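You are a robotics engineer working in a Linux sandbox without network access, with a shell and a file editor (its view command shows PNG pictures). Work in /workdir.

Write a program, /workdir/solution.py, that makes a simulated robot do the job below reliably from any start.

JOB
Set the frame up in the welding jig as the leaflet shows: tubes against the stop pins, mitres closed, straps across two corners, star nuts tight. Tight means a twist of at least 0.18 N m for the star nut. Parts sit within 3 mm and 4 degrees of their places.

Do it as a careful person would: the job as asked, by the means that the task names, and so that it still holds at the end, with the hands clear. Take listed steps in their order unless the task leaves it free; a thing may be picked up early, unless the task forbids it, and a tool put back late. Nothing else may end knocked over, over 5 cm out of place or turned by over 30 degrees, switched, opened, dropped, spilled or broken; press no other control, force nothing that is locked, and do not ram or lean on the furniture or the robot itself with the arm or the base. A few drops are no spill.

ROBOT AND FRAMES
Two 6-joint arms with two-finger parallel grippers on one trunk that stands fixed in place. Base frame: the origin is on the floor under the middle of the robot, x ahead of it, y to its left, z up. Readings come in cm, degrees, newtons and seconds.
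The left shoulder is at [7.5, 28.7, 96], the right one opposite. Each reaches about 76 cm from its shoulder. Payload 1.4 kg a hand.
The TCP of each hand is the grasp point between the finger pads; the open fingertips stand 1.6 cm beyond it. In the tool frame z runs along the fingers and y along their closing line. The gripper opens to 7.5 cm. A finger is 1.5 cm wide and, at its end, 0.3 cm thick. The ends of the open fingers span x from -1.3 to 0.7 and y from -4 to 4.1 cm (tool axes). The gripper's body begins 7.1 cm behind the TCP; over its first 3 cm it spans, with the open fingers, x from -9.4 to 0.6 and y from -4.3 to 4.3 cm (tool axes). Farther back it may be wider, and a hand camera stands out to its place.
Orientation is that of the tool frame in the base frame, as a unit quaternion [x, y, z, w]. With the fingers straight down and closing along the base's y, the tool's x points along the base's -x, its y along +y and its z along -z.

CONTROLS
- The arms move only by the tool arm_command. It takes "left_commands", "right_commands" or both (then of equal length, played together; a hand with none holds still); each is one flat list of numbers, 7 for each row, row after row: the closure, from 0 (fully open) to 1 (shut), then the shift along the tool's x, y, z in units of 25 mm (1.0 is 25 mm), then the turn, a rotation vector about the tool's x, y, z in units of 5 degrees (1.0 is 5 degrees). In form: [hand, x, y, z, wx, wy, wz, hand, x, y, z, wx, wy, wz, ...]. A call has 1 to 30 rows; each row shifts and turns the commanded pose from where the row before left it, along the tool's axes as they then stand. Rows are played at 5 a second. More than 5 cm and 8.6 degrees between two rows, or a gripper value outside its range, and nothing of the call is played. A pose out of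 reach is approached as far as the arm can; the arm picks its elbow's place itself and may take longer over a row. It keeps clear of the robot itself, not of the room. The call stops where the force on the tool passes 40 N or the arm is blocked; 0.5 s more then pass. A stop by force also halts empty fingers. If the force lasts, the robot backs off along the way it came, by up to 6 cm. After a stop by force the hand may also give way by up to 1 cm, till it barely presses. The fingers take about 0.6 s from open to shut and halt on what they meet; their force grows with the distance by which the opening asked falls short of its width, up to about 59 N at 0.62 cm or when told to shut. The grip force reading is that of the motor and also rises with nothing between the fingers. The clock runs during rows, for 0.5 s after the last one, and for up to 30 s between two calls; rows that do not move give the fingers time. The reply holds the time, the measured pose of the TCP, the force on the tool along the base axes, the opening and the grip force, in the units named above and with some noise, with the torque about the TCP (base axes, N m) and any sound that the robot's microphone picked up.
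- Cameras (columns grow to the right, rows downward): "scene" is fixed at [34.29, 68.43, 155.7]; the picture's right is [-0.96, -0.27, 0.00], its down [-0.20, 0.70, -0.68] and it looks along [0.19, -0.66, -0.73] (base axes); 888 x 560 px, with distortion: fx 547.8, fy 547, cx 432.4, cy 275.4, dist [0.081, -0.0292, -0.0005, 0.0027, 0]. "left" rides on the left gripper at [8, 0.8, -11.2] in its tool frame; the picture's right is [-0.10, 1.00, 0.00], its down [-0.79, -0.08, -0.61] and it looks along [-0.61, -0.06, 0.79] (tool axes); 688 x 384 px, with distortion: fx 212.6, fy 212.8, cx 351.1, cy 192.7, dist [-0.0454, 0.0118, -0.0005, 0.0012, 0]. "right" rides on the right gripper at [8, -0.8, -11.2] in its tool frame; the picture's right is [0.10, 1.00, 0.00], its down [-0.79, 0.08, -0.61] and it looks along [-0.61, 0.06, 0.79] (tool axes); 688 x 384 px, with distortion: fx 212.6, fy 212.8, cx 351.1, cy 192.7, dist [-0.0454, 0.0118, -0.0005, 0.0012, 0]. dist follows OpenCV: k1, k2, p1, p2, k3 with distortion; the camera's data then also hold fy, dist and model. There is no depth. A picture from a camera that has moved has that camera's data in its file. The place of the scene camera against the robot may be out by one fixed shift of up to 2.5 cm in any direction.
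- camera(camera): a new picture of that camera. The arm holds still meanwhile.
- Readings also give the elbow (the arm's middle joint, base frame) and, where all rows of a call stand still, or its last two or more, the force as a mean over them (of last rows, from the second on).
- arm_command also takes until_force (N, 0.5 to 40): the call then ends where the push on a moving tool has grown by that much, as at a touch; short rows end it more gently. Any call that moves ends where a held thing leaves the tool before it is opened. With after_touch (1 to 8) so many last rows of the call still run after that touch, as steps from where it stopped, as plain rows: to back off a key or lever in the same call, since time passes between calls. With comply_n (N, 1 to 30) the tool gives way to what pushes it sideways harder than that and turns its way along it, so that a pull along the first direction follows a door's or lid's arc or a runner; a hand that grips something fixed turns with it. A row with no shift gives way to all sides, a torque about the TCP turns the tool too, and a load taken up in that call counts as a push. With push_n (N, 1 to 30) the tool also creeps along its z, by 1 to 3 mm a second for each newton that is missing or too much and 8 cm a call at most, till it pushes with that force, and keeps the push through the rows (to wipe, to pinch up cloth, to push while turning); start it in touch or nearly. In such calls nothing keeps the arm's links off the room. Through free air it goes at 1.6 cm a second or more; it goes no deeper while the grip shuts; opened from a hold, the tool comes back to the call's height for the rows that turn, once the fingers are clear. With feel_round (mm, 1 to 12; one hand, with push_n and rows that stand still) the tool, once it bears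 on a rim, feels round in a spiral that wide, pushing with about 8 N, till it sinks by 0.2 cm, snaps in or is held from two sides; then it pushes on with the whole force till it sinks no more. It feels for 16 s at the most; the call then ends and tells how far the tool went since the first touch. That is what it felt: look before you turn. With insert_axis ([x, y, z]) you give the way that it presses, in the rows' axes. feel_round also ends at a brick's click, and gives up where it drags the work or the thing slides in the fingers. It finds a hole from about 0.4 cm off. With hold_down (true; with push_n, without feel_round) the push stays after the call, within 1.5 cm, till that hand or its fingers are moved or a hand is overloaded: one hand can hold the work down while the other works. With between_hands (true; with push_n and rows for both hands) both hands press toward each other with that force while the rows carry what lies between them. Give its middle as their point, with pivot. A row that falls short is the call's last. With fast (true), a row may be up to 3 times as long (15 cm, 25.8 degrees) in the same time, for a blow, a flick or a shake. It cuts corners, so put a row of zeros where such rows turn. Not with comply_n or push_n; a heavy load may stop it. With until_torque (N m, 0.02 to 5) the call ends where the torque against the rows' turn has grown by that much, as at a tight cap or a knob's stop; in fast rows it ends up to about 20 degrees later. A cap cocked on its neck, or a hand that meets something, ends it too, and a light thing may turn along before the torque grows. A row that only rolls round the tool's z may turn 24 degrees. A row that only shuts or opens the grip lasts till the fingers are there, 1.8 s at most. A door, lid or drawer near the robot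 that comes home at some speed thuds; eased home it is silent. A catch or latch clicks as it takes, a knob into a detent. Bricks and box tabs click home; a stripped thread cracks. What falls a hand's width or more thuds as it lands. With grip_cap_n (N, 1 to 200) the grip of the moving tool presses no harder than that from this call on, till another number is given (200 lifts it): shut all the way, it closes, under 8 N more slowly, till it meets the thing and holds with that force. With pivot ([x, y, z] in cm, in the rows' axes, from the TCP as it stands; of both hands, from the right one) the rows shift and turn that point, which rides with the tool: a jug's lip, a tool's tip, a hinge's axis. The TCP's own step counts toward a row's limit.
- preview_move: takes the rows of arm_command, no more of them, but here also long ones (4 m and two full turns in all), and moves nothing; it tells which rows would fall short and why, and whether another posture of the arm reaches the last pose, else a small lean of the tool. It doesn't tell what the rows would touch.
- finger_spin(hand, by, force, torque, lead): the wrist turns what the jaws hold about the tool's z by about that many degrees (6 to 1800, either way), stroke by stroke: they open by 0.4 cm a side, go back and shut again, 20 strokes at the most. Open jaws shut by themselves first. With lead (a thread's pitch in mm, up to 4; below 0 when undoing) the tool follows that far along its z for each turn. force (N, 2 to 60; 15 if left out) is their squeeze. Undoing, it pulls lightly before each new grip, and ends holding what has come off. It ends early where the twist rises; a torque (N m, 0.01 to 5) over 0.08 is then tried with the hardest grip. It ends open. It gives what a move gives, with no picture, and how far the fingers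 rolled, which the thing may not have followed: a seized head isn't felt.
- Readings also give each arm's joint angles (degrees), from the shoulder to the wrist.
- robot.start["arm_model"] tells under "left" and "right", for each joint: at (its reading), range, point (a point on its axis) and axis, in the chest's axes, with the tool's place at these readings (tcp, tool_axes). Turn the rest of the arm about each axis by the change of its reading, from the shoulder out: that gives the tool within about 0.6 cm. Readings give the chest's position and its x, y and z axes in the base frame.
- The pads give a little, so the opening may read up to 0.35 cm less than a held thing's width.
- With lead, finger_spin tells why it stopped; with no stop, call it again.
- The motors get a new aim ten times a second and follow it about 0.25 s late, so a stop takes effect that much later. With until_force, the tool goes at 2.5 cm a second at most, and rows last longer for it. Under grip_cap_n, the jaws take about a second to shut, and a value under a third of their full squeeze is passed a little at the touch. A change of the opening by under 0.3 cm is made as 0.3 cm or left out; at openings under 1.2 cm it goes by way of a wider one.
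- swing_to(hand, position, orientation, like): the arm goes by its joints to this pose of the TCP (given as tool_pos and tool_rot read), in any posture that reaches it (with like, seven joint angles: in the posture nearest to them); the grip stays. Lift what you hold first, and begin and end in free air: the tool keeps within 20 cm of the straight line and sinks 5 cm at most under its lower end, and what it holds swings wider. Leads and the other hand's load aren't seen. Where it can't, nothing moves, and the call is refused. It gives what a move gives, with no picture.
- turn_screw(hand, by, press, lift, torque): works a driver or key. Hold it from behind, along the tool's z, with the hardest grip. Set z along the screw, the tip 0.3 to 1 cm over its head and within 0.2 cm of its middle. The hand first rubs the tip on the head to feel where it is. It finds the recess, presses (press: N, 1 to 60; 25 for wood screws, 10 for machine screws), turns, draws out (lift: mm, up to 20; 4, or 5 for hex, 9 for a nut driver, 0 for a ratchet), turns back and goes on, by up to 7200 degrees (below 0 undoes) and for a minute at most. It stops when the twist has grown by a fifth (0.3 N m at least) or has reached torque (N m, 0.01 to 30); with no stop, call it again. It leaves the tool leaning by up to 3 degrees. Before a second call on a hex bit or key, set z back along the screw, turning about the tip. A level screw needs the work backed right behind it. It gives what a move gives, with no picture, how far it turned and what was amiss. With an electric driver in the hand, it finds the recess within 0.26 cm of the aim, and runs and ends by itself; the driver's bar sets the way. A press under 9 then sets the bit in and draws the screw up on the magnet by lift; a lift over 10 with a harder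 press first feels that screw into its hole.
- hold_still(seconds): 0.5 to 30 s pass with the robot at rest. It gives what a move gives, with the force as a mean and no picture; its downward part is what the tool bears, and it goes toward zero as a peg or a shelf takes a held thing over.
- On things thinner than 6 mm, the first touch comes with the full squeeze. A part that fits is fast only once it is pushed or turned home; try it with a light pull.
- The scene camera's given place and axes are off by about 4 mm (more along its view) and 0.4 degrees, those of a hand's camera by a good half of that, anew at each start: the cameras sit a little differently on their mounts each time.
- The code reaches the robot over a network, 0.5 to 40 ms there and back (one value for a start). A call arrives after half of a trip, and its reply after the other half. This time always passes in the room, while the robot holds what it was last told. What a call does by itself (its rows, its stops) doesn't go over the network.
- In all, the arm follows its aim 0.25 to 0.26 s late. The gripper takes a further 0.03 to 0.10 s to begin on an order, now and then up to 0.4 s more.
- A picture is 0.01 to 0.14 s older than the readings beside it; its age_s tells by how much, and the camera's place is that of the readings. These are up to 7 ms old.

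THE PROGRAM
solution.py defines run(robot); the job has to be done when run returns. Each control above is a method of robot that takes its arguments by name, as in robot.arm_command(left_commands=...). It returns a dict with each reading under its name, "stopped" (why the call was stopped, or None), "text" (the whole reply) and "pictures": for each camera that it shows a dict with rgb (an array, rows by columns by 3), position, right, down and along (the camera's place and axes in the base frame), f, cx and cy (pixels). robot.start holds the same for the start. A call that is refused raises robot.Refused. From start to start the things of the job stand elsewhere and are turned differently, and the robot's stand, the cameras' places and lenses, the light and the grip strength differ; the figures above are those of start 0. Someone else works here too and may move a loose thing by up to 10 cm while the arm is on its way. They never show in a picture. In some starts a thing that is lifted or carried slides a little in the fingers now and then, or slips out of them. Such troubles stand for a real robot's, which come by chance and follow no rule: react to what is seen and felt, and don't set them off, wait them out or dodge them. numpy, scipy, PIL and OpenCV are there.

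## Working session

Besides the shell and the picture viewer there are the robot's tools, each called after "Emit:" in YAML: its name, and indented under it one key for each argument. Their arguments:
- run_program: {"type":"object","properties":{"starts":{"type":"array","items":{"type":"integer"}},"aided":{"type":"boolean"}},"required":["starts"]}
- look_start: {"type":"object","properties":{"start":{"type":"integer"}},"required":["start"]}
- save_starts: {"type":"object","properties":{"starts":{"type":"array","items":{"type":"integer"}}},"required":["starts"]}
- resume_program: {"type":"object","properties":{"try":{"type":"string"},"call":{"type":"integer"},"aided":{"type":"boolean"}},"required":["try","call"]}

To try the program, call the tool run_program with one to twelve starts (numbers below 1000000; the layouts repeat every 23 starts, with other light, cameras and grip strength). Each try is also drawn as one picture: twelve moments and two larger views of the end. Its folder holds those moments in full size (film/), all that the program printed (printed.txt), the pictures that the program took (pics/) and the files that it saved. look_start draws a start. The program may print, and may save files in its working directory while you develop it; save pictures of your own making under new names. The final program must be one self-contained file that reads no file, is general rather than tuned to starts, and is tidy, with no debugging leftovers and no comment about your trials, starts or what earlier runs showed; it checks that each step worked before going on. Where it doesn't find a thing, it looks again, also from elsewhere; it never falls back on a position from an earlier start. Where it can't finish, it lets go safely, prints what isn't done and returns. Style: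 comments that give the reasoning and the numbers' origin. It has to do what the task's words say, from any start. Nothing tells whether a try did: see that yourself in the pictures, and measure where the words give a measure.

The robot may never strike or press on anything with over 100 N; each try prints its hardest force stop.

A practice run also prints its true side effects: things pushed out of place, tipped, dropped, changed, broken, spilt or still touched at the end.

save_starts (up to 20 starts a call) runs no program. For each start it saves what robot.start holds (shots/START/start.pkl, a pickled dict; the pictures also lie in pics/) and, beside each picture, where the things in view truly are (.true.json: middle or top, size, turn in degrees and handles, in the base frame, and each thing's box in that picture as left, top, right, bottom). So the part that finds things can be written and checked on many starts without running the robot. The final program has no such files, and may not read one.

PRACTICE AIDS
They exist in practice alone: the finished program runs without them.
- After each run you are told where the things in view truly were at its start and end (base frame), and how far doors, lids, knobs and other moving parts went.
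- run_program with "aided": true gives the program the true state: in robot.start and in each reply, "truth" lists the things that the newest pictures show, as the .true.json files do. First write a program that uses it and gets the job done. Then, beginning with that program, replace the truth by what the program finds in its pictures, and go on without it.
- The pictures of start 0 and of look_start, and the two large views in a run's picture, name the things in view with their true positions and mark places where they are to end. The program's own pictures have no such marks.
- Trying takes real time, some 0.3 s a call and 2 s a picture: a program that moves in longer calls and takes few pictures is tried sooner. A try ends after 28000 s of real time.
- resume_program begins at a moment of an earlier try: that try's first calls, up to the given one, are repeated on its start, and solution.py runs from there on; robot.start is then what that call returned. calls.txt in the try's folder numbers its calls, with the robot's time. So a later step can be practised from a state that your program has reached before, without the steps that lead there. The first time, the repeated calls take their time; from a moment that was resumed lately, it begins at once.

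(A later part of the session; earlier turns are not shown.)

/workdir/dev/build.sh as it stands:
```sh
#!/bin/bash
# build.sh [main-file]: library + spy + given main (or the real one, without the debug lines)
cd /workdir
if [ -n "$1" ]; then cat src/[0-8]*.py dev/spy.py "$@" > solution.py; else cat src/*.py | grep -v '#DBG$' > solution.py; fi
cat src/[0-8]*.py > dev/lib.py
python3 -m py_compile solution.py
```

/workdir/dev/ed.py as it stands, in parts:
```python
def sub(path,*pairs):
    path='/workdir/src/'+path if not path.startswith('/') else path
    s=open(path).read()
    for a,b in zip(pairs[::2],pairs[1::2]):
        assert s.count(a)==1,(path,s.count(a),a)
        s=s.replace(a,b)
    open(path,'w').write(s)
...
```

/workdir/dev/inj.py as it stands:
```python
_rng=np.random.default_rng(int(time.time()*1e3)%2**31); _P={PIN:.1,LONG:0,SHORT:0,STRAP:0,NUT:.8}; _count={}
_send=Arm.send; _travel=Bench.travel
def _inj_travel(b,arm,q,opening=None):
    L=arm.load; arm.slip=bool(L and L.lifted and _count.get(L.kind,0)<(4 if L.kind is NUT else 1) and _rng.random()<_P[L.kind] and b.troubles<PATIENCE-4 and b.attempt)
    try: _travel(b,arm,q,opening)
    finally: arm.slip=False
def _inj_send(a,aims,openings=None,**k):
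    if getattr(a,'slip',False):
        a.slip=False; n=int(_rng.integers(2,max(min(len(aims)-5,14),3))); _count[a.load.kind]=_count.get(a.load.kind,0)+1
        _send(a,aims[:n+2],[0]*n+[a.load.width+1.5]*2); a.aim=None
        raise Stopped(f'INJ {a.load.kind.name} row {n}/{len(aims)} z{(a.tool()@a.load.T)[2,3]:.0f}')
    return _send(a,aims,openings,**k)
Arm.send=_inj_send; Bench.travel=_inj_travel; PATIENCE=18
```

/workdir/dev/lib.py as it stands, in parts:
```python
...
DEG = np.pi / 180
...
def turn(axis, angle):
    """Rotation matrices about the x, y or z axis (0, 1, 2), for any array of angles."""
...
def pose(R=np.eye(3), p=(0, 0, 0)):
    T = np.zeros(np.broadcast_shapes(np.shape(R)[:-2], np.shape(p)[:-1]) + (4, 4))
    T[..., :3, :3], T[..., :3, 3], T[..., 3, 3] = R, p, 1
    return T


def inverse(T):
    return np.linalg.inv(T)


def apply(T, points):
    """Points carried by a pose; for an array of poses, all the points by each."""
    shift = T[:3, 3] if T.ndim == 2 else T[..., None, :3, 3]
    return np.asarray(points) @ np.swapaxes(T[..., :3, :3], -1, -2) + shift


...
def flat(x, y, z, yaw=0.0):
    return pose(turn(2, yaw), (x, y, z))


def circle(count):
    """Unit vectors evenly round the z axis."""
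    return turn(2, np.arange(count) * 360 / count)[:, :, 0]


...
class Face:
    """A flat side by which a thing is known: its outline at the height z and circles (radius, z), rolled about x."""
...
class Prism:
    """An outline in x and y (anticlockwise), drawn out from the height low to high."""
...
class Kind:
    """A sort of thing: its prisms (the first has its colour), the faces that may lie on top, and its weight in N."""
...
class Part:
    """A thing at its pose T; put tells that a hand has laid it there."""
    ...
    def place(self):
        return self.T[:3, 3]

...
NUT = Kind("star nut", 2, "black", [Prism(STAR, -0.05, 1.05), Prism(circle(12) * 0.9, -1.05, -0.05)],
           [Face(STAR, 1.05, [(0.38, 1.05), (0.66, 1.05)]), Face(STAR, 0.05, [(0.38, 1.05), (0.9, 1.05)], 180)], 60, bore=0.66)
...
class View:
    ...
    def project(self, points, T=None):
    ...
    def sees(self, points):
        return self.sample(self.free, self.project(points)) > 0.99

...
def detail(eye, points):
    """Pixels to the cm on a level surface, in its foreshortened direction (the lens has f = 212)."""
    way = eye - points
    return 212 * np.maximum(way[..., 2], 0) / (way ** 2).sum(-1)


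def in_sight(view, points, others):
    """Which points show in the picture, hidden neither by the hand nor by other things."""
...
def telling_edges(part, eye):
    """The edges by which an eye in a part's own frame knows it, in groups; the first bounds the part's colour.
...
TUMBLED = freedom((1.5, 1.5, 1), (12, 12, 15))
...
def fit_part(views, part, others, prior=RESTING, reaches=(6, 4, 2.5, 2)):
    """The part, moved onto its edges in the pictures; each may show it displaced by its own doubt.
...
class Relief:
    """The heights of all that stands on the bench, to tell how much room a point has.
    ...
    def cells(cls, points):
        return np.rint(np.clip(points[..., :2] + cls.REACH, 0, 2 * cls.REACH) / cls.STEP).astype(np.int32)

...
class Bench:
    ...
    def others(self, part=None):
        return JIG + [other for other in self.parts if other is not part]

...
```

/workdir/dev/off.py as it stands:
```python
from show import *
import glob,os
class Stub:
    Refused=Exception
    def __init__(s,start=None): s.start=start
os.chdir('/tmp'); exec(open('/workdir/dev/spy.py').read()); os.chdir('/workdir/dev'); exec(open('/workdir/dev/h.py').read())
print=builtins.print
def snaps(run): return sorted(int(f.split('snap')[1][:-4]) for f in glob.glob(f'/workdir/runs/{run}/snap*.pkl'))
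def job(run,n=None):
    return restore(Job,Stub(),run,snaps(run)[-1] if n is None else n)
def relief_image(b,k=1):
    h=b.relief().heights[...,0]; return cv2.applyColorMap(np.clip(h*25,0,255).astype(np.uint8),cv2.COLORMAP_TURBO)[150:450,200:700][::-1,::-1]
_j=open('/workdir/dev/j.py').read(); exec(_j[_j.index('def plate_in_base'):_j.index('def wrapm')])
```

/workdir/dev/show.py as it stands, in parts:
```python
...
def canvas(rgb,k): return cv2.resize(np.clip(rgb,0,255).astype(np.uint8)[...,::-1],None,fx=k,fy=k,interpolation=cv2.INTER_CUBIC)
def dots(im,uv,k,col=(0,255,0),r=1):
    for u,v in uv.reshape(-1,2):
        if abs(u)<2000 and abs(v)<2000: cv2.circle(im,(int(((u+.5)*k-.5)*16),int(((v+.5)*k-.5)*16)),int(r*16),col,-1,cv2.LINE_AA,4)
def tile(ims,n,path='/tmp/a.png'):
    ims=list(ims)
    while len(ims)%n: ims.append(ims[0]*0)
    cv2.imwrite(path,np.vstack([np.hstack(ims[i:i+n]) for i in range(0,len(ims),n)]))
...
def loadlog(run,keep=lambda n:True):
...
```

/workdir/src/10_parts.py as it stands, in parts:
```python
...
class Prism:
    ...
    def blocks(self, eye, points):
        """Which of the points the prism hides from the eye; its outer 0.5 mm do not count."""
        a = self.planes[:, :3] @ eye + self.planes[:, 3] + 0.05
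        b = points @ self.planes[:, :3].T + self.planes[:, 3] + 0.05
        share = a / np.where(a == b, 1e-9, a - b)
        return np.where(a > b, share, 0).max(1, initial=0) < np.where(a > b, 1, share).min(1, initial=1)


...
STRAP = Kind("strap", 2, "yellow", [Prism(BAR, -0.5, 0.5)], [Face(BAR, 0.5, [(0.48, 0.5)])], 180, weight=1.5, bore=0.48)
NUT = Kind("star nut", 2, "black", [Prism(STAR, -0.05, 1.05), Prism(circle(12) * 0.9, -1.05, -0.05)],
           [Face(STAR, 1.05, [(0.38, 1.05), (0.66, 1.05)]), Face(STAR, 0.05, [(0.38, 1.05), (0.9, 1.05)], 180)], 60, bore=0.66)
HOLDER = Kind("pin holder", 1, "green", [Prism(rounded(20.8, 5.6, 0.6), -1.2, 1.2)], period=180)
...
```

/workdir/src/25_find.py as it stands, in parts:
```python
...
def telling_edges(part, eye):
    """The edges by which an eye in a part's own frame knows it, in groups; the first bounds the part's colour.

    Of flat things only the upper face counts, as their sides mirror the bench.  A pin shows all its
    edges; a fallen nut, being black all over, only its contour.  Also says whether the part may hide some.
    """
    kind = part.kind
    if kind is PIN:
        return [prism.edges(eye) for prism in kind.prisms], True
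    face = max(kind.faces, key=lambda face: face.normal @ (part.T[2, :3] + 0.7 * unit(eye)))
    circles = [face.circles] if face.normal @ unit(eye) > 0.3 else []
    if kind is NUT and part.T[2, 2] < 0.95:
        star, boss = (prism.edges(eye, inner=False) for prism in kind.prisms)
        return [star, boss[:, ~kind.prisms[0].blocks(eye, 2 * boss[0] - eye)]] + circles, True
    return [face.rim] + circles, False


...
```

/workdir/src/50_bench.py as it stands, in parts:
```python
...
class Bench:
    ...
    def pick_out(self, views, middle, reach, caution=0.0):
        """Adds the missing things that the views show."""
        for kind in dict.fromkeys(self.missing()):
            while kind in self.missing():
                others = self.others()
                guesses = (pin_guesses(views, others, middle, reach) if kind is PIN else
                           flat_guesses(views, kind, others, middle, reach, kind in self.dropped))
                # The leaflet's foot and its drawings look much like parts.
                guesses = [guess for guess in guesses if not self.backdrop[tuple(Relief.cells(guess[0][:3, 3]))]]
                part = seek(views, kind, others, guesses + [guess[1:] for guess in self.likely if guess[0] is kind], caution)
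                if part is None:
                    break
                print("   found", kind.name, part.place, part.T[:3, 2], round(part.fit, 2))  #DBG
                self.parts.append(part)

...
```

```bash
cd /workdir && grep -v "miss\b\|turned \[\|review" runs/051_start127/dbg.txt | cut -c1-200 | sed -n 38,80p; cat dev/x4.py dev/nuts.sh; cat dev/show.py
```

```text
   MISSING star nut {(-15.0, -21.0, 2.0, 90), (2.0, -8.0, 7.0, 0)}
   picked out; missing ['star nut'] [404 762s cpu47]
   MISSING star nut {(-15.0, -21.0, 2.0, 90), (2.0, -8.0, 7.0, 0)}
   picked out; missing ['star nut'] [421 816s cpu59]
   MISSING star nut {(-15.0, -21.0, 2.0, 90), (2.0, -8.0, 7.0, 0)}
   found star nut [-14.88 -20.72   1.89] [-1.   -0.01  0.01] 0.43
   picked out; missing [] [451 905s cpu78]
   FOUND star nut [-14.88 -20.72   1.89] [-0.85 -0.53  0.01] 0.43 true-belief [-0.02 -0.08  0.01] tilt 90 vs 89
LEG [451 905s cpu79] R star nut p-90 t0 [-14.88 -20.72   1.89] lean2 j56 r2.2 [-14.9  -22.5    1.05] lean35 j18 r2.2 None
   sight star nut [ 0.1  -0.09  0.   -0.   -0.   -1.41] 0.0 0.65 0.55 66
   at grip [-0.1  -0.04  0.03 -0.19  0.15  0.05]
   gripped [-0.05 -0.03  0.03 -0.14  0.05  0.03] 3.65 59.3
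   lifted [ 0.01 -0.03 -0.09 -0.11  0.    0.03]
   inspect [-0.03  0.   -0.01  0.02 -0.38 -0.01] 0.6 0.52 55 3.65
       true-belief [-0.05  0.03 -0.02] tilt 90 vs 90
TOPPLE [460 940s cpu79]
   inspect [-0.02  0.   -0.01 -0.   -0.4   0.01] 0.6 0.54 55 3.65
       true-belief [ 0.04 -0.1  -0.04] tilt 56 vs 56
   [464] low tip [ 0.19 -0.01  0.33] rot [ 0.06 -0.17 -0.05] F [ 1.7  0.7 -0.2] M [0.04 0.06 0.01] open 3.65 
   [465] seat tip [-0.    0.02  0.15] rot [ 0.11  0.03 -0.17] F [-0.3 -0.4  0.6] M [-0.02  0.03  0.01] open 3.65 
   found star nut [-13.09 -22.8    1.05] [ 0. -0.  1.] 0.58
   picked out; missing [] [477 977s cpu87]
   FOUND star nut [-13.09 -22.8    1.05] [-0.  0.  1.] 0.58 true-belief [-0.01  0.   -0.05] tilt 0 vs 0
LEG [477 977s cpu87] L star nut p0 t0 [-13.09 -22.8    1.05] lean0 j10 r2.2 [-2.5   7.5   7.38] lean0 j27 r1.4 left star nut
   sight star nut [-0.07 -0.04 -0.   -0.   -0.    0.26] -0.0 0.56 0.52 60
   at grip [-0.05  0.05  0.01  0.25 -0.07 -0.01]
   gripped [ 0.08  0.   -0.    0.01 -0.19  0.09] 3.66 59.4
   lifted [-0.04  0.08 -0.14  0.01  0.01 -0.01]
   inspect [ 0.01 -0.01  0.04 -0.03  0.42 -0.01] 0.47 0.45 52 3.66
       true-belief [0.1  0.05 0.03] tilt 0 vs 0
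   inspect [-0.    0.    0.05  0.    0.44  0.03] 0.55 0.52 52 3.66
       true-belief [-0.1   0.03  0.04] tilt 0 vs 0
   [495] above tip [ 0.01 -0.01  1.28] rot [-0.04 -0.04 -0.05] F [-0.5 -0.1 -1.5] M [ 0.   -0.04 -0.01] open 3.66 
   [496] peck tip [ 0.03 -0.    0.2 ] rot [ 0.06 -0.01  0.02] F [-0.9  0.7  0.5] M [ 0.01 -0.01 -0.02] open 3.66 
   [497] seat tip [0.16 0.08 0.  ] rot [ 0.08 -0.33 -0.08] F [-0.5  0.3  1.1] M [-0.07  0.07 -0.03] open 3.66 
   [498] seen tip [ 0.06  0.02 -0.02] rot [ 0.03 -0.15 -0.19] F [-0.5  0.3  1.1] M [-0.07  0.07 -0.03] open 3.66 
   sight star nut [ 0.01 -0.03 -0.    0.    0.    0.19] -0.01 0.67 0.58 60
TIGHTEN [502 1033s cpu88]
   stroke left 168.0 0.0
   nut [-2.5   7.51  7.41] 0.79 0.59
    the left arm was stopped in row 24 (left hand): the torque grew by the amount asked; the commanded pose is now the measured one 148.16152650338375 0.03529796099358265
   resists 3 0.19 [-0.01 -0.02  0.01 -0.37 -0.02 -0.4 ]
   resists 5 0.34 [ 0.   -0.02  0.01 -0.37 -0.03 -0.5 ]
# replay logged searches: x4.py KIND run...
from off import *
import re,sys,pickle,time
from off import _TN
def cases(run):
    lines=open(f'/workdir/runs/{run}/dbg.txt').read().split('\n'); start=None; k=0; out=[]
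    for i,l in enumerate(lines):
        if m:=re.match(r'(RECOVER|SHOVE|TOPPLE|LEG|TIGHTEN) \[(\d+)',l): start=int(m[2]); k=0
        if m:=re.search(r'picked out; missing (.*) \[(\d+) ',l):
            k+=1; j=i+1
            while j<len(lines) and lines[j].startswith(('   FOUND','   MISSING')): j+=1
            if start and j>i+1: out.append((start,int(m[2]),k,[x.strip() for x in lines[i+1:j]]))
    return out
def replay(run,names):
    LL=pickle.load(open(f'/workdir/runs/{run}/log.pkl','rb')); b=job(run); o=plate_in_base(b); tot=[0,0,0]
    for start,n,k,res in cases(run):
        if not any(nm in r for r in res for nm in names): continue
        cnt=(3,6,12,26)[min(k,4)-1]; ns=[e['n'] for e in LL if start<e['n']<=n][-cnt:]
        views=loadlog(run,lambda x:x in ns); tr=[t for v in views for t in v.e['truth']]
        old=views[-1].parts; b.parts=[p for p in old if (m:=true_of(b,p,tr))=='' or norm(np.array(re.search(r'\[(.*?)\]',m)[1].split(),float))<1 or not any(v.sees(p.place[None])[0] and detail(v.T[:3,3],p.place)>5 for v in views)]
        keep=list(b.parts); b.dropped=set(b.missing()); b.likely=b.likely[:22]
        aims=np.array([v.ground([(344,150)],1.5)[0] for v in views]); mid=np.median(aims,0)[:2]; t=time.process_time()
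        b.pick_out(views,*((mid,(22,22)) if k<3 else (mid,(30,36)) if k==3 else ((5,0),(37,70))),(0.15,0.1,0.05,0)[min(k,4)-1])
        s=[]
        for p in b.parts:
            if p not in keep:
                m=true_of(b,p,tr); ok=m and norm(np.array(re.search(r'\[(.*?)\]',m)[1].split(),float))<1.2; tot[0 if ok else 1]+=1
                s.append(f"{'ok' if ok else 'PHANTOM'} {p.kind.name} {p.place.round(1)} {p.fit:.2f}/{p.seen} {m[m.find('tilt'):]}")
        for kind in set(b.missing()):
            seen=[(np.array(t['centre'])-o,t['tilt']) for t in tr if t['name']==_TN[kind.name]]
            seen={(*p.round().tolist(),tl,round(max(detail(v.T[:3,3],p)*v.sees(p[None])[0] for v in views))) for p,tl in seen if not any(q.kind is kind and norm(q.place-p)<1.6 for q in b.parts)}
            s.append(f'missing {kind.name} {seen}'); tot[2]+=any(x[-1]>=4 for x in seen)
        if VERB: print(run[-3:],n,k,'; '.join(s),f'{time.process_time()-t:.0f}s',flush=True)
    print(run,'ok, phantom, missed',tot,flush=True)
import lib; lib.print=lambda *a:None
VERB=True
if __name__=='__main__':
    for run in sys.argv[2:]: replay(run,sys.argv[1].split(','))
cd /workdir; dev/build.sh dev/h.py dev/j.py; cd dev
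timeout 560 python3 x4.py nut 049_start105 049_start108 > /tmp/x4a.txt 2>&1 &
timeout 560 python3 x4.py nut 049_start106 049_start109 049_start107 > /tmp/x4b.txt 2>&1; wait; cut -c1-200 /tmp/x4a.txt /tmp/x4b.txt | grep -av ', [0-3])}'
from lib import *
import pickle
np.set_printoptions(suppress=True,precision=2,linewidth=200)
def canvas(rgb,k): return cv2.resize(np.clip(rgb,0,255).astype(np.uint8)[...,::-1],None,fx=k,fy=k,interpolation=cv2.INTER_CUBIC)
def dots(im,uv,k,col=(0,255,0),r=1):
    for u,v in uv.reshape(-1,2):
        if abs(u)<2000 and abs(v)<2000: cv2.circle(im,(int(((u+.5)*k-.5)*16),int(((v+.5)*k-.5)*16)),int(r*16),col,-1,cv2.LINE_AA,4)
def tile(ims,n,path='/tmp/a.png'):
    ims=list(ims)
    while len(ims)%n: ims.append(ims[0]*0)
    cv2.imwrite(path,np.vstack([np.hstack(ims[i:i+n]) for i in range(0,len(ims),n)]))
def mkview(e):
    v=View(e['pic']); v.T=e['T']; v.paint(v.free,hand_solids(e['opening']),e['lens'],2); v.tool=v.T@inverse(e['lens']); v.doubt=e.get('doubt',np.eye(6)*.01); return v
KINDS={k.name:k for k in (PIN,LONG,SHORT,STRAP,NUT,HOLDER)}
def loadlog(run,keep=lambda n:True):
    import glob
    out=[]
    for e in pickle.load(open(sorted(glob.glob(f'/workdir/runs/{run}*/log.pkl'),key=len)[0],'rb')):
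        if not keep(e['n']): continue
        e['pic']['rgb']=cv2.imdecode(e['pic']['rgb'],1)
        v=mkview(e); v.tints=tint_maps(v,e['wood']); v.e=e; v.n=e['n']; v.parts=[Part(KINDS[k],T) for k,T in e['parts']]
        v.load=e['load'] and Part(KINDS[e['load'][0]],v.tool@e['load'][1]); out.append(v)
    return out
def overlay(v,parts=(),k=1,holes=True):
    im=canvas(v.rgb,k)
    if holes: dots(im,v.project(HOLES),k,(0,255,0),1)
    for p in parts:
        cam=inverse(p.T)@v.T
        pts=np.concatenate([pr.edges(cam[:3,3]) for pr in p.kind.prisms] if p.kind is PIN else [(f:=max(p.kind.faces,key=lambda face: face.normal@(p.T[2,:3]+0.7*unit(cam[:3,3])))).rim,f.circles],1)[0]
        dots(im,v.project(pts,cam),k,(255,255,0),.5+.25*k)
    cv2.putText(im,f"{v.n} h{v.e['holes']}",(5,20),0,.6,(0,0,255),2)
    return im
```

```bash
cd /workdir/dev && cat > z2.py <<'E'
from off import *
run='051_start127'
views=loadlog(run,lambda n:350<n<=451)
T=pose(turn(2,212)@turn(1,90),(-14.88,-20.72,1.89))
b=job(run,451); nut=[p for p in b.parts if p.kind is NUT and p.place[0]<-10][0]
ims=[]
for v in views:
    d=detail(v.T[:3,3],nut.place)
    if v.sees(nut.place[None])[0] and d>3:
        uv=v.project(nut.place[None])[0].astype(int); f=fit_part([v],nut,b.others(nut),TUMBLED,(3,2,2))
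        im=cv2.copyMakeBorder(np.clip(v.rgb,0,255).astype(np.uint8)[...,::-1],50,50,50,50,0)[uv[1]:uv[1]+100,uv[0]:uv[0]+100]
        im=cv2.resize(im,None,fx=2,fy=2,interpolation=cv2.INTER_CUBIC); cv2.putText(im,f'{v.n} {d:.0f} {f.fit:.2f}/{f.seen}',(3,14),0,.45,(0,0,255),1); ims.append(im)
tile(ims[:18],6)
E
python3 z2.py
```

```text
(no output)
```

View /tmp/a.png

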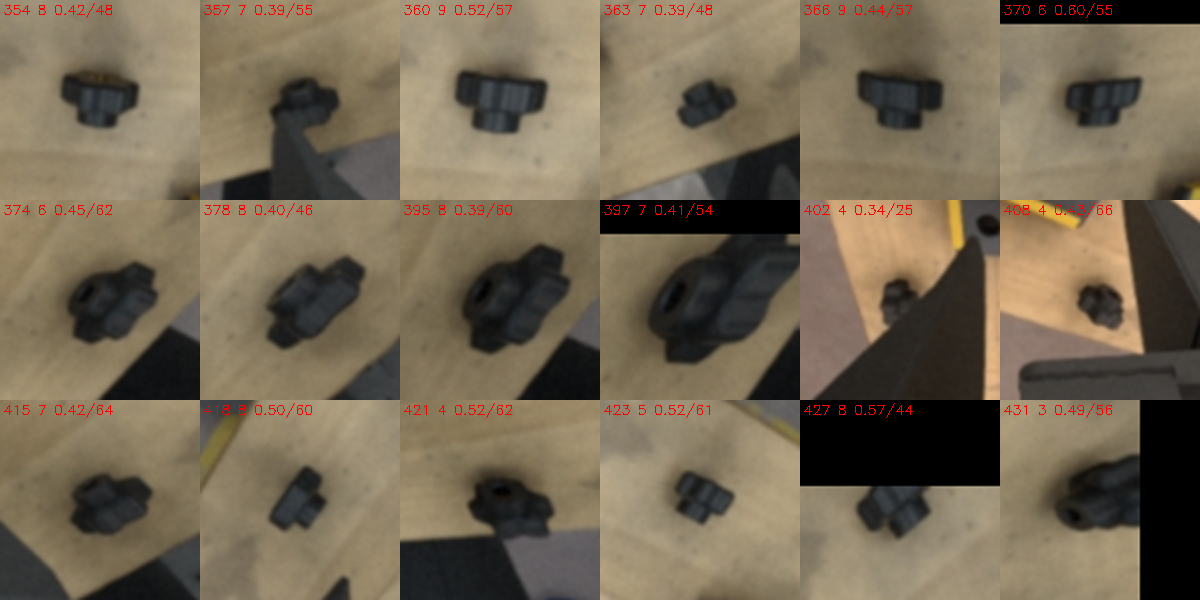

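```bash
cd /workdir/dev && cat > z3.py <<'E'
from off import *
import lib
run='051_start127'
views=loadlog(run,lambda n:350<n<=456)
b=job(run,451); nut=[p for p in b.parts if p.kind is NUT and p.place[0]<-10][0]; oth=b.others(nut)
vs=[v for v in views if v.sees(nut.place[None])[0] and detail(v.T[:3,3],nut.place)>5.5]
def make(rb,zs,top=1.05,bot=-1.05,r0=1.67,amp=.22):
    S=circle(36)*(r0+amp*np.cos(np.arange(36)*60*DEG))[:,None]
    K=Kind("star nut",2,"black",[Prism(S,zs,top),Prism(circle(12)*rb,bot,zs)],[Face(S,top,[(0.38,top),(0.66,top)]),Face(S,-zs,[(0.38,-bot),(rb,-bot)],180)],60,bore=.66)
    NUT.__dict__.update(K.__dict__)
def score(*a):
    make(*a); best=None
    for yaw in (0,15,30,45):
        f=fit_part(vs,Part(NUT,nut.T@flat(0,0,0,yaw)),oth,TUMBLED,(3,2,2))
        if best is None or f.share>best.share: best=f
    return best
for rb in (.9,1.0,1.1):
    print(rb,[ (zs,round(score(rb,zs).share,2)) for zs in (-.35,-.25,-.15,-.05,.05)])
f=score(.9,-.05); ims=[]
for v in vs[:8]:
    g=fit_part([v],f,oth,TUMBLED,(3,2,2)); cam=inverse(g.apparent)@v.T; pts=np.concatenate(telling_edges(g,cam[:3,3])[0],1)[0]
    seen=in_sight(v,apply(g.apparent,pts),[Part(NUT,g.apparent)])
    im=canvas(v.rgb*1.5,5); dots(im,v.project(pts[seen],cam),5,(0,0,255),1.5); uv=(v.project(nut.place[None])[0]*5).astype(int)
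    ims.append(cv2.copyMakeBorder(im,150,150,150,150,0)[uv[1]:uv[1]+300,uv[0]:uv[0]+300])
tile(ims,4)
E
python3 z3.py
```

```text
0.9 [(-0.35, np.float64(0.38)), (-0.25, np.float64(0.4)), (-0.15, np.float64(0.42)), (-0.05, np.float64(0.43)), (0.05, np.float64(0.4))]
1.0 [(-0.35, np.float64(0.45)), (-0.25, np.float64(0.47)), (-0.15, np.float64(0.49)), (-0.05, np.float64(0.5)), (0.05, np.float64(0.46))]
1.1 [(-0.35, np.float64(0.45)), (-0.25, np.float64(0.49)), (-0.15, np.float64(0.49)), (-0.05, np.float64(0.49)), (0.05, np.float64(0.46))]
```

View /tmp/a.png

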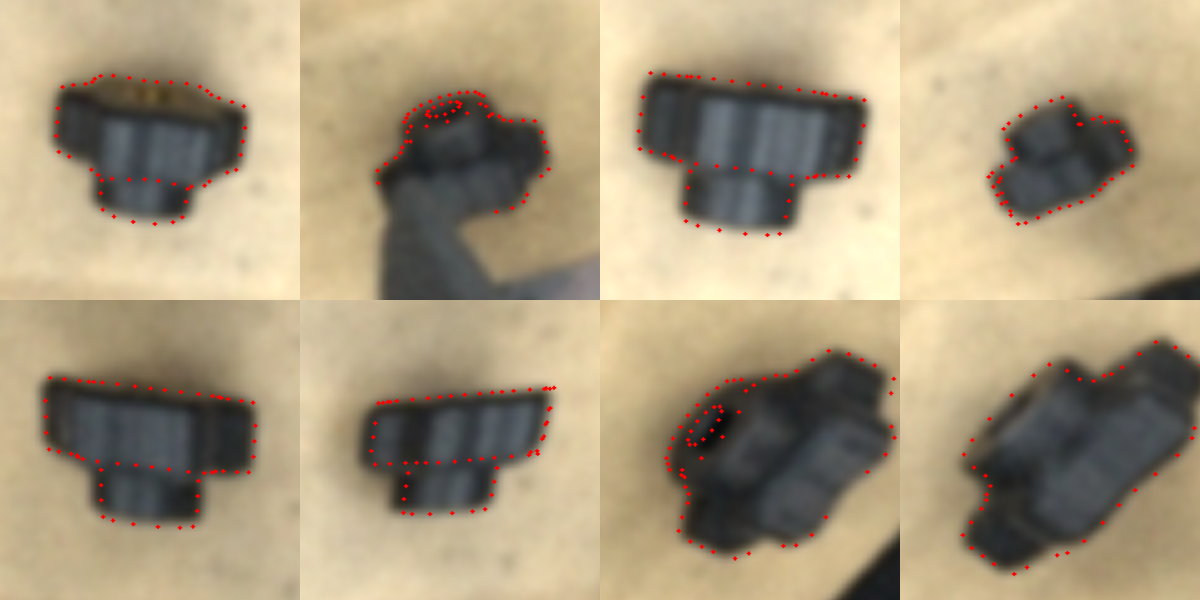

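```bash
cd /workdir/dev && python3 - <<'E'
from ed import *
sub('10_parts.py','Prism(circle(12) * 0.9, -1.05, -0.05)','Prism(circle(12) * 1.04, -1.05, -0.05)','[(0.38, 1.05), (0.9, 1.05)], 180)','[(0.38, 1.05), (1.04, 1.05)], 180)')
sub('25_find.py','''        star, boss = (prism.edges(eye, inner=False) for prism in kind.prisms)
        return [star, boss[:, ~kind.prisms[0].blocks(eye, 2 * boss[0] - eye)]] + circles, True
''','''        contours = [prism.edges(eye, inner=False) for prism in kind.prisms]
        return [edges[:, ~other.blocks(eye, 2 * edges[0] - eye)]
                for edges, other in zip(contours, kind.prisms[::-1])] + circles, True
''')
sub('50_bench.py','''                # The leaflet's foot and its drawings look much like parts.
                guesses = [guess for guess in guesses if not self.backdrop[tuple(Relief.cells(guess[0][:3, 3]))]]
''','''                # The leaflet's foot, its drawings and the robot's own slab look much like parts.
                guesses = [(T, prior) for T, prior in guesses
                           if not self.backdrop[tuple(Relief.cells(T[:3, 3]))] and T[0, 3] > self.area[0, 0]]
''')
E
cd .. && dev/build.sh dev/h.py dev/j.py && cd dev && export OMP_NUM_THREADS=1; (timeout 560 python3 x4.py nut 051_start127 050_start125 > /tmp/x4a.txt 2>&1 &) ; timeout 500 python3 x4.py nut 049_start105 049_start108 049_start106 > /tmp/x4b.txt 2>&1; sleep 30; cut -c1-160 /tmp/x4a.txt /tmp/x4b.txt | grep -av ', [0-3])}'
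```

```text
127 360 1 missing star nut {(-15.0, -21.0, 2.0, 90, 9)} 6s
127 368 2 ok star nut [-14.9 -20.8   2. ] 0.48/223 tilt 90 vs 92 8s
127 383 3 ok star nut [-14.8 -20.8   1.8] 0.45/215 tilt 90 vs 93 10s
127 395 1 missing star nut {(-15.0, -21.0, 2.0, 90, 8)} 5s
127 404 2 ok star nut [-15.  -20.8   1.8] 0.51/133 tilt 90 vs 92 8s
127 421 3 ok star nut [-14.9 -20.8   1.9] 0.51/258 tilt 90 vs 89 11s
127 451 4 ok star nut [-14.9 -20.8   1.9] 0.55/236 tilt 90 vs 88 12s
127 477 1 ok star nut [-13.1 -22.8   1.1] 0.58/180 tilt 0 vs 0 6s
051_start127 ok, phantom, missed [6, 0, 2]
125 363 1 ok star nut [ -2.9 -34.7   1. ] 0.64/153 tilt 0 vs 0 6s
125 381 1 ok star nut [  2.5 -31.1   1.1] 0.62/186 tilt 180 vs 180 6s
125 387 2 ok star nut [  2.4 -31.    1.1] 0.58/243 tilt 180 vs 180 9s
125 400 3 ok star nut [  2.4 -31.    1.1] 0.52/239 tilt 180 vs 180 9s
125 430 4 ok star nut [  2.4 -31.    1.1] 0.52/239 tilt 180 vs 180 9s
125 451 1 ok star nut [  0.9 -39.6   1. ] 0.67/180 tilt 0 vs 0 2s
125 472 1 ok star nut [  7.9 -22.5   3.6] 0.67/120 tilt 0 vs 5 5s
125 518 1 ok star nut [  2.5 -31.7   1.1] 0.57/179 tilt 180 vs 180 6s
125 524 2 ok star nut [  2.4 -31.7   1.1] 0.54/237 tilt 180 vs 180 8s
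105 439 1 ok star nut [-11.9 -32.7   1.5] 0.66/138 tilt 45 vs 47 4s
105 456 1 missing star nut {(-12.0, -33.0, 2.0, 45, 6)} 7s
105 470 1 missing star nut {(-12.0, -33.0, 2.0, 45, 6)} 7s
049_start105 ok, phantom, missed [1, 0, 2]
108 648 1 ok star nut [  1.9 -31.5   1.1] 0.59/119 tilt 180 vs 180 6s
108 654 2 ok star nut [  1.9 -31.5   1.1] 0.55/220 tilt 180 vs 180 9s
108 666 1 ok star nut [  1.9 -31.5   1.1] 0.73/58 tilt 180 vs 180 1s
108 699 1 ok star nut [  2.  -31.6   1.1] 0.64/91 tilt 180 vs 180 1s
108 710 1 ok star nut [  1.9 -31.5   1.1] 0.74/197 tilt 180 vs 180 5s
108 721 1 ok star nut [  1.6 -31.3   1.3] 0.57/134 tilt 180 vs 149 3s
049_start108 ok, phantom, missed [6, 0, 0]
106 553 1 missing star nut {(-11.0, 8.0, 2.0, 90, 4)} 5s
106 567 1 missing star nut {(-11.0, 8.0, 2.0, 90, 7)} 6s
106 580 1 ok star nut [-11.1   7.9   1.9] 0.55/102 tilt 90 vs 93 5s
106 593 1 missing star nut {(-11.0, 8.0, 2.0, 90, 5)} 3s
106 649 1 missing star nut {(-11.0, 8.0, 2.0, 90, 5)} 6s
106 664 1 missing star nut {(-11.0, 8.0, 2.0, 90, 7)} 4s
049_start106 ok, phantom, missed [1, 0, 5]
```

```bash
cd /workdir && sed -i 's/PATIENCE=18/PATIENCE=14/; s/(4 if L.kind is NUT else 1)/(3 if L.kind is NUT else 1)/' dev/inj.py && dev/build.sh dev/h.py dev/j.py dev/inj.py
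```

```text
(no output)
```

Emit:
run_program:
  starts: [132,133,134,135,147,153]
  aided: true

```text
start 132: the program ran to its end; ended at 1531 s after 660 calls; force stops 0; side effects: none; picture: runs/052_start132/film.png
truly, at the start (base frame, cm): red stop pin middle [64.8, -3.4, 76.2], turned -36.0 degrees; red stop pin middle [59.2, 2.1, 76.2], turned 3.0 degrees; red stop pin middle [60.7, -19.3, 76.2], turned -20.0 degrees; red stop pin middle [49.7, -24.8, 76.2], turned -131.0 degrees; long mitred tube middle [62.8, 55.6, 75.0], turned -147.0 degrees; long mitred tube middle [48.9, 49.0, 75.0], turned -87.0 degrees; short mitred tube middle [38.9, 60.7, 75.0], turned -112.0 degrees; short mitred tube middle [39.0, 42.5, 75.0], turned -6.0 degrees; corner strap middle [39.1, -0.6, 74.5], turned -36.0 degrees; corner strap middle [47.1, 1.9, 74.5], turned -81.0 degrees; star nut middle [34.1, -11.6, 75.0], turned -164.0 degrees; star nut middle [42.7, -8.6, 75.0], turned -104.0 degrees; stop pin holder middle [53.5, -8.1, 75.2], turned -90.0 degrees; large gear wheel middle [47.5, -72.2, 74.8], turned -90.0 degrees
truly, at the end (base frame, cm): red stop pin middle [43.5, 33.0, 76.8], turned -7.0 degrees; red stop pin middle [48.5, 33.0, 76.8], turned 33.0 degrees; red stop pin middle [38.5, 28.0, 76.8], turned -20.0 degrees; red stop pin middle [38.5, 13.0, 76.8], turned 169.0 degrees; long mitred tube middle [51.2, 20.6, 77.6], turned 90.0 degrees; long mitred tube middle [40.7, 20.5, 77.6], turned -90.0 degrees; short mitred tube middle [46.1, 30.8, 77.6], turned -180.0 degrees; short mitred tube middle [46.0, 10.4, 77.6], turned 0.0 degrees; corner strap middle [43.6, 28.0, 79.1], turned 45.0 degrees; corner strap middle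 [48.5, 13.1, 79.1], turned 45.0 degrees; star nut middle [48.5, 13.0, 80.6], turned -77.0 degrees; star nut middle [43.5, 28.0, 80.6], turned 22.0 degrees; large gear wheel middle [47.5, -72.2, 74.8], turned -90.0 degrees; stop pin holder middle [53.5, -8.1, 75.2], turned -90.0 degrees
! INJ star nut row 11/37 z8
! INJ star nut row 6/40 z6
! INJ star nut row 7/19 z11
! the star nut is not where it should be
END [660 1530s cpu154] troubles 4 undone 0 [] 593 MB

start 133: the program ran to its end; ended at 1289 s after 608 calls; force stops 0; side effects: none; picture: runs/052_start133/film.png
truly, at the start (base frame, cm): red stop pin middle [58.5, -10.2, 76.7], turned -86.0 degrees; red stop pin middle [58.9, -15.3, 76.7], turned -86.0 degrees; red stop pin middle [39.5, -25.3, 76.2], turned -109.0 degrees; red stop pin middle [51.0, -21.6, 76.2], turned -173.0 degrees; long mitred tube middle [66.7, 40.5, 75.0], turned 97.0 degrees; long mitred tube middle [54.2, 37.2, 75.0], turned -78.0 degrees; short mitred tube middle [44.3, 44.0, 75.0], turned 63.0 degrees; short mitred tube middle [39.2, 28.1, 75.0], turned 157.0 degrees; corner strap middle [36.7, -13.9, 74.5], turned 13.0 degrees; corner strap middle [48.0, -13.1, 74.5], turned -105.0 degrees; star nut middle [33.2, -30.6, 75.0], turned 171.0 degrees; star nut middle [42.9, -37.3, 75.0], turned -65.0 degrees
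truly, at the end (base frame, cm): red stop pin middle [48.5, 23.0, 76.8], turned 4.0 degrees; red stop pin middle [43.5, 23.0, 76.8], turned -100.0 degrees; red stop pin middle [38.5, 3.0, 76.8], turned -109.0 degrees; red stop pin middle [38.5, 18.0, 76.8], turned -53.0 degrees; long mitred tube middle [51.3, 10.5, 77.6], turned 90.0 degrees; long mitred tube middle [40.9, 10.5, 77.6], turned -90.0 degrees; short mitred tube middle [46.1, 0.3, 77.6], turned 0.0 degrees; short mitred tube middle [46.1, 20.7, 77.6], turned -180.0 degrees; corner strap middle [48.5, 2.9, 79.1], turned 45.0 degrees; corner strap middle [43.4, 18.0, 79.1], turned 45.0 degrees; star nut middle [48.5, 3.0, 80.6], turned 37.0 degrees; star nut middle [43.5, 18.0, 80.6], turned 17.0 degrees
! INJ star nut row 10/21 z9
! INJ star nut row 7/28 z7
! INJ star nut row 13/40 z4
END [608 1290s cpu85] troubles 3 undone 0 [] 407 MB

start 134: the program ran to its end; ended at 1611 s after 793 calls; force stops 0; side effects: none; picture: runs/052_start134/film.png
truly, at the start (base frame, cm): red stop pin middle [60.7, 5.9, 76.2], turned -49.0 degrees; red stop pin middle [53.5, -10.5, 76.7], turned -90.0 degrees; red stop pin middle [60.3, -10.3, 76.2], turned 132.0 degrees; red stop pin middle [72.0, -22.0, 76.2], turned -54.0 degrees; long mitred tube middle [61.4, 45.6, 75.0], turned 128.0 degrees; long mitred tube middle [50.4, 45.4, 75.0], turned -92.0 degrees; short mitred tube middle [37.6, 52.4, 75.0], turned 26.0 degrees; short mitred tube middle [42.0, 41.2, 75.0], turned 40.0 degrees; corner strap middle [35.2, -9.4, 74.5], turned -108.0 degrees; corner strap middle [43.2, -8.5, 74.5], turned -91.0 degrees; star nut middle [39.0, -20.4, 75.0], turned 57.0 degrees; star nut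 middle [46.2, -26.8, 75.0], turned 60.0 degrees; stop pin holder middle [53.5, -13.1, 75.2], turned -90.0 degrees
truly, at the end (base frame, cm): red stop pin middle [48.5, 28.0, 76.8], turned -20.0 degrees; red stop pin middle [38.5, 8.0, 76.8], turned -75.0 degrees; red stop pin middle [43.5, 28.0, 76.8], turned 165.0 degrees; red stop pin middle [38.5, 23.0, 76.8], turned -74.0 degrees; long mitred tube middle [51.2, 15.5, 77.6], turned 91.0 degrees; long mitred tube middle [40.7, 15.6, 77.6], turned -90.0 degrees; short mitred tube middle [45.9, 25.8, 77.6], turned -180.0 degrees; short mitred tube middle [45.9, 5.3, 77.6], turned 0.0 degrees; corner strap middle [43.5, 23.0, 79.1], turned 45.0 degrees; corner strap middle [48.5, 8.0, 79.1], turned 45.0 degrees; star nut middle [48.5, 8.0, 80.6], turned -104.0 degrees; star nut middle [43.5, 23.0, 80.6], turned 147.0 degrees; stop pin holder middle [53.5, -13.1, 75.2], turned -90.0 degrees
! the left arm was stopped in row 7 (left hand): the held thing left the tool; the commanded pose is now the m
! INJ stop pin row 9/25 z8
! the left arm was stopped in row 12 (left hand): the held thing left the tool; the commanded pose is now the 
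! the left arm was stopped in row 6 (left hand): the held thing left the tool; the commanded pose is now the m
! the left arm was stopped in row 5 (left hand): the held thing left the tool; the commanded pose is now the m
! INJ star nut row 11/42 z4
! INJ star nut row 2/13 z5
TOPPLE [520 919s cpu91]
! INJ star nut row 5/24 z4
TOPPLE [550 982s cpu101]
TOPPLE [573 1041s cpu113]
END [793 1611s cpu123] troubles 8 undone 0 [] 407 MB

start 135: the program ran to its end; ended at 1253 s after 571 calls; force stops 0; side effects: none; picture: runs/052_start135/film.png
truly, at the start (base frame, cm): red stop pin middle [53.8, -6.0, 76.3], turned 37.0 degrees; red stop pin middle [53.5, -15.5, 76.7], turned -90.0 degrees; red stop pin middle [53.5, -20.7, 76.7], turned -90.0 degrees; red stop pin middle [47.1, -35.7, 76.2], turned -165.0 degrees; long mitred tube middle [64.1, 27.8, 75.0], turned 135.0 degrees; long mitred tube middle [52.1, 39.9, 75.0], turned -94.0 degrees; short mitred tube middle [45.3, 44.7, 75.0], turned -113.0 degrees; short mitred tube middle [41.0, 33.1, 75.0], turned 15.0 degrees; corner strap middle [34.7, -11.1, 74.5], turned 36.0 degrees; corner strap middle [43.0, -9.2, 74.5], turned -82.0 degrees; star nut middle [37.1, -29.0, 75.0], turned -141.0 degrees; star nut middle [45.7, -19.2, 75.0], turned 93.0 degrees
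truly, at the end (base frame, cm): red stop pin middle [38.5, 3.0, 76.8], turned -86.0 degrees; red stop pin middle [38.5, 18.0, 76.8], turned 15.0 degrees; red stop pin middle [48.5, 23.0, 76.8], turned -137.0 degrees; red stop pin middle [43.5, 23.0, 76.8], turned -166.0 degrees; long mitred tube middle [51.3, 10.5, 77.6], turned 90.0 degrees; long mitred tube middle [40.8, 10.5, 77.6], turned -90.0 degrees; short mitred tube middle [46.0, 20.8, 77.6], turned -180.0 degrees; short mitred tube middle [46.0, 0.4, 77.6], turned 0.0 degrees; corner strap middle [43.5, 18.0, 79.1], turned 45.0 degrees; corner strap middle [48.6, 3.0, 79.1], turned 45.0 degrees; star nut middle [43.5, 18.0, 80.6], turned 8.0 degrees; star nut middle [48.5, 3.0, 80.6], turned -158.0 degrees
! INJ star nut row 9/17 z11
! INJ star nut row 7/17 z8
! INJ star nut row 10/56 z8
END [571 1253s cpu88] troubles 3 undone 0 [] 408 MB

start 147: the program ran to its end; ended at 1642 s after 743 calls; force stops 0; side effects: none; picture: runs/052_start147/film.png
truly, at the start (base frame, cm): red stop pin middle [63.3, 11.2, 76.2], turned -65.0 degrees; red stop pin middle [53.5, -5.5, 76.7], turned -90.0 degrees; red stop pin middle [45.7, -15.6, 76.2], turned -108.0 degrees; red stop pin middle [69.4, -15.9, 76.2], turned -55.0 degrees; long mitred tube middle [66.2, 49.6, 75.0], turned -81.0 degrees; long mitred tube middle [54.5, 54.3, 75.0], turned -74.0 degrees; short mitred tube middle [42.6, 56.4, 75.0], turned -108.0 degrees; short mitred tube middle [43.3, 38.4, 75.0], turned -166.0 degrees; corner strap middle [37.2, -5.4, 74.5], turned -118.0 degrees; corner strap middle [44.9, -0.2, 74.5], turned -91.0 degrees; star nut middle [46.4, -9.5, 75.0], turned 29.0 degrees; star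 nut middle [44.4, -27.1, 75.0], turned 49.0 degrees; stop pin holder middle [53.5, -8.1, 75.2], turned -90.0 degrees; large gear wheel middle [47.5, -72.2, 74.8], turned -90.0 degrees
truly, at the end (base frame, cm): red stop pin middle [48.5, 33.0, 76.8], turned -36.0 degrees; red stop pin middle [38.5, 13.0, 76.8], turned 166.0 degrees; red stop pin middle [38.5, 28.0, 76.8], turned 69.0 degrees; red stop pin middle [43.5, 33.0, 76.8], turned -55.0 degrees; long mitred tube middle [51.3, 20.5, 77.6], turned 90.0 degrees; long mitred tube middle [40.8, 20.5, 77.6], turned -90.0 degrees; short mitred tube middle [46.1, 30.8, 77.6], turned -180.0 degrees; short mitred tube middle [46.0, 10.3, 77.6], turned 0.0 degrees; corner strap middle [43.6, 27.9, 79.1], turned -135.0 degrees; corner strap middle [48.6, 13.0, 79.1], turned 45.0 degrees; star nut middle [43.5, 28.0, 80.6], turned 10.0 degrees; star nut middle [48.5, 13.0, 80.6], turned 64.0 degrees; stop pin holder middle [53.5, -8.1, 75.2], turned -90.0 degrees; large gear wheel middle [47.5, -72.2, 74.8], turned -90.0 degrees
! INJ stop pin row 3/43 z8
! INJ star nut row 6/60 z4
TOPPLE [477 874s cpu86]
! INJ star nut row 2/22 z4
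TOPPLE [496 906s cpu90]
! INJ star nut row 13/22 z5
TOPPLE [568 1115s cpu125]
END [743 1642s cpu133] troubles 4 undone 0 [] 579 MB

start 153: the program ran to its end; ended at 1337 s after 612 calls; force stops 0; side effects: none; picture: runs/052_start153/film.png
truly, at the start (base frame, cm): red stop pin middle [59.5, 13.5, 76.2], turned -176.0 degrees; red stop pin middle [48.3, -3.3, 76.7], turned -92.0 degrees; red stop pin middle [48.1, -8.5, 76.7], turned -92.0 degrees; red stop pin middle [59.5, 0.7, 76.2], turned 59.0 degrees; long mitred tube middle [61.1, 53.7, 75.0], turned -62.0 degrees; long mitred tube middle [47.2, 59.1, 75.0], turned -94.0 degrees; short mitred tube middle [33.6, 64.5, 75.0], turned -95.0 degrees; short mitred tube middle [31.3, 47.6, 75.0], turned -121.0 degrees; corner strap middle [29.9, 7.2, 74.5], turned 54.0 degrees; corner strap middle [39.8, -2.2, 74.5], turned -100.0 degrees; star nut middle [30.1, -9.9, 75.0], turned 83.0 degrees; star nut middle [39.4, -13.0, 75.0], turned -34.0 degrees; large gear wheel middle [42.5, -67.2, 74.8], turned -90.0 degrees; stop pin holder middle [48.2, -5.9, 75.2], turned -92.0 degrees; long gear shaft middle [51.5, -67.8, 78.3], turned -90.0 degrees
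truly, at the end (base frame, cm): red stop pin middle [38.5, 38.0, 76.8], turned -40.0 degrees; red stop pin middle [43.5, 38.0, 76.8], turned -167.0 degrees; red stop pin middle [33.5, 18.0, 76.8], turned 73.0 degrees; red stop pin middle [33.5, 33.0, 76.8], turned 105.0 degrees; long mitred tube middle [46.3, 25.5, 77.6], turned 90.0 degrees; long mitred tube middle [35.8, 25.6, 77.6], turned -90.0 degrees; short mitred tube middle [41.1, 15.2, 77.6], turned 0.0 degrees; short mitred tube middle [41.1, 35.8, 77.6], turned -180.0 degrees; corner strap middle [38.5, 33.0, 79.1], turned -135.0 degrees; corner strap middle [43.5, 18.0, 79.1], turned 45.0 degrees; star nut middle [38.5, 33.0, 80.6], turned 116.0 degrees; star nut middle [43.5, 18.0, 80.6], turned 87.0 degrees; large gear wheel middle [42.5, -67.2, 74.8], turned -90.0 degrees; stop pin holder middle [48.2, -5.9, 75.2], turned -92.0 degrees; long gear shaft middle [51.5, -67.8, 78.3], turned -90.0 degrees
! the long tube is not where it should be
! INJ star nut row 4/21 z7
! INJ star nut row 5/37 z5
! INJ star nut row 9/43 z5
END [612 1337s cpu77] troubles 4 undone 0 [] 409 MB
```

```bash
cd /workdir && dev/build.sh && grep -c "" solution.py && grep -n "DBG\|open(\|pickle\|print(" solution.py; cp -r src /tmp/src_052
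```

```text
2190
2157:                print("Trouble:", trouble)
2169:                print("Trouble:", trouble)
2190:        print("Not done: " + ", ".join(undone) if undone else "The frame is set up and both nuts are tight.")
```

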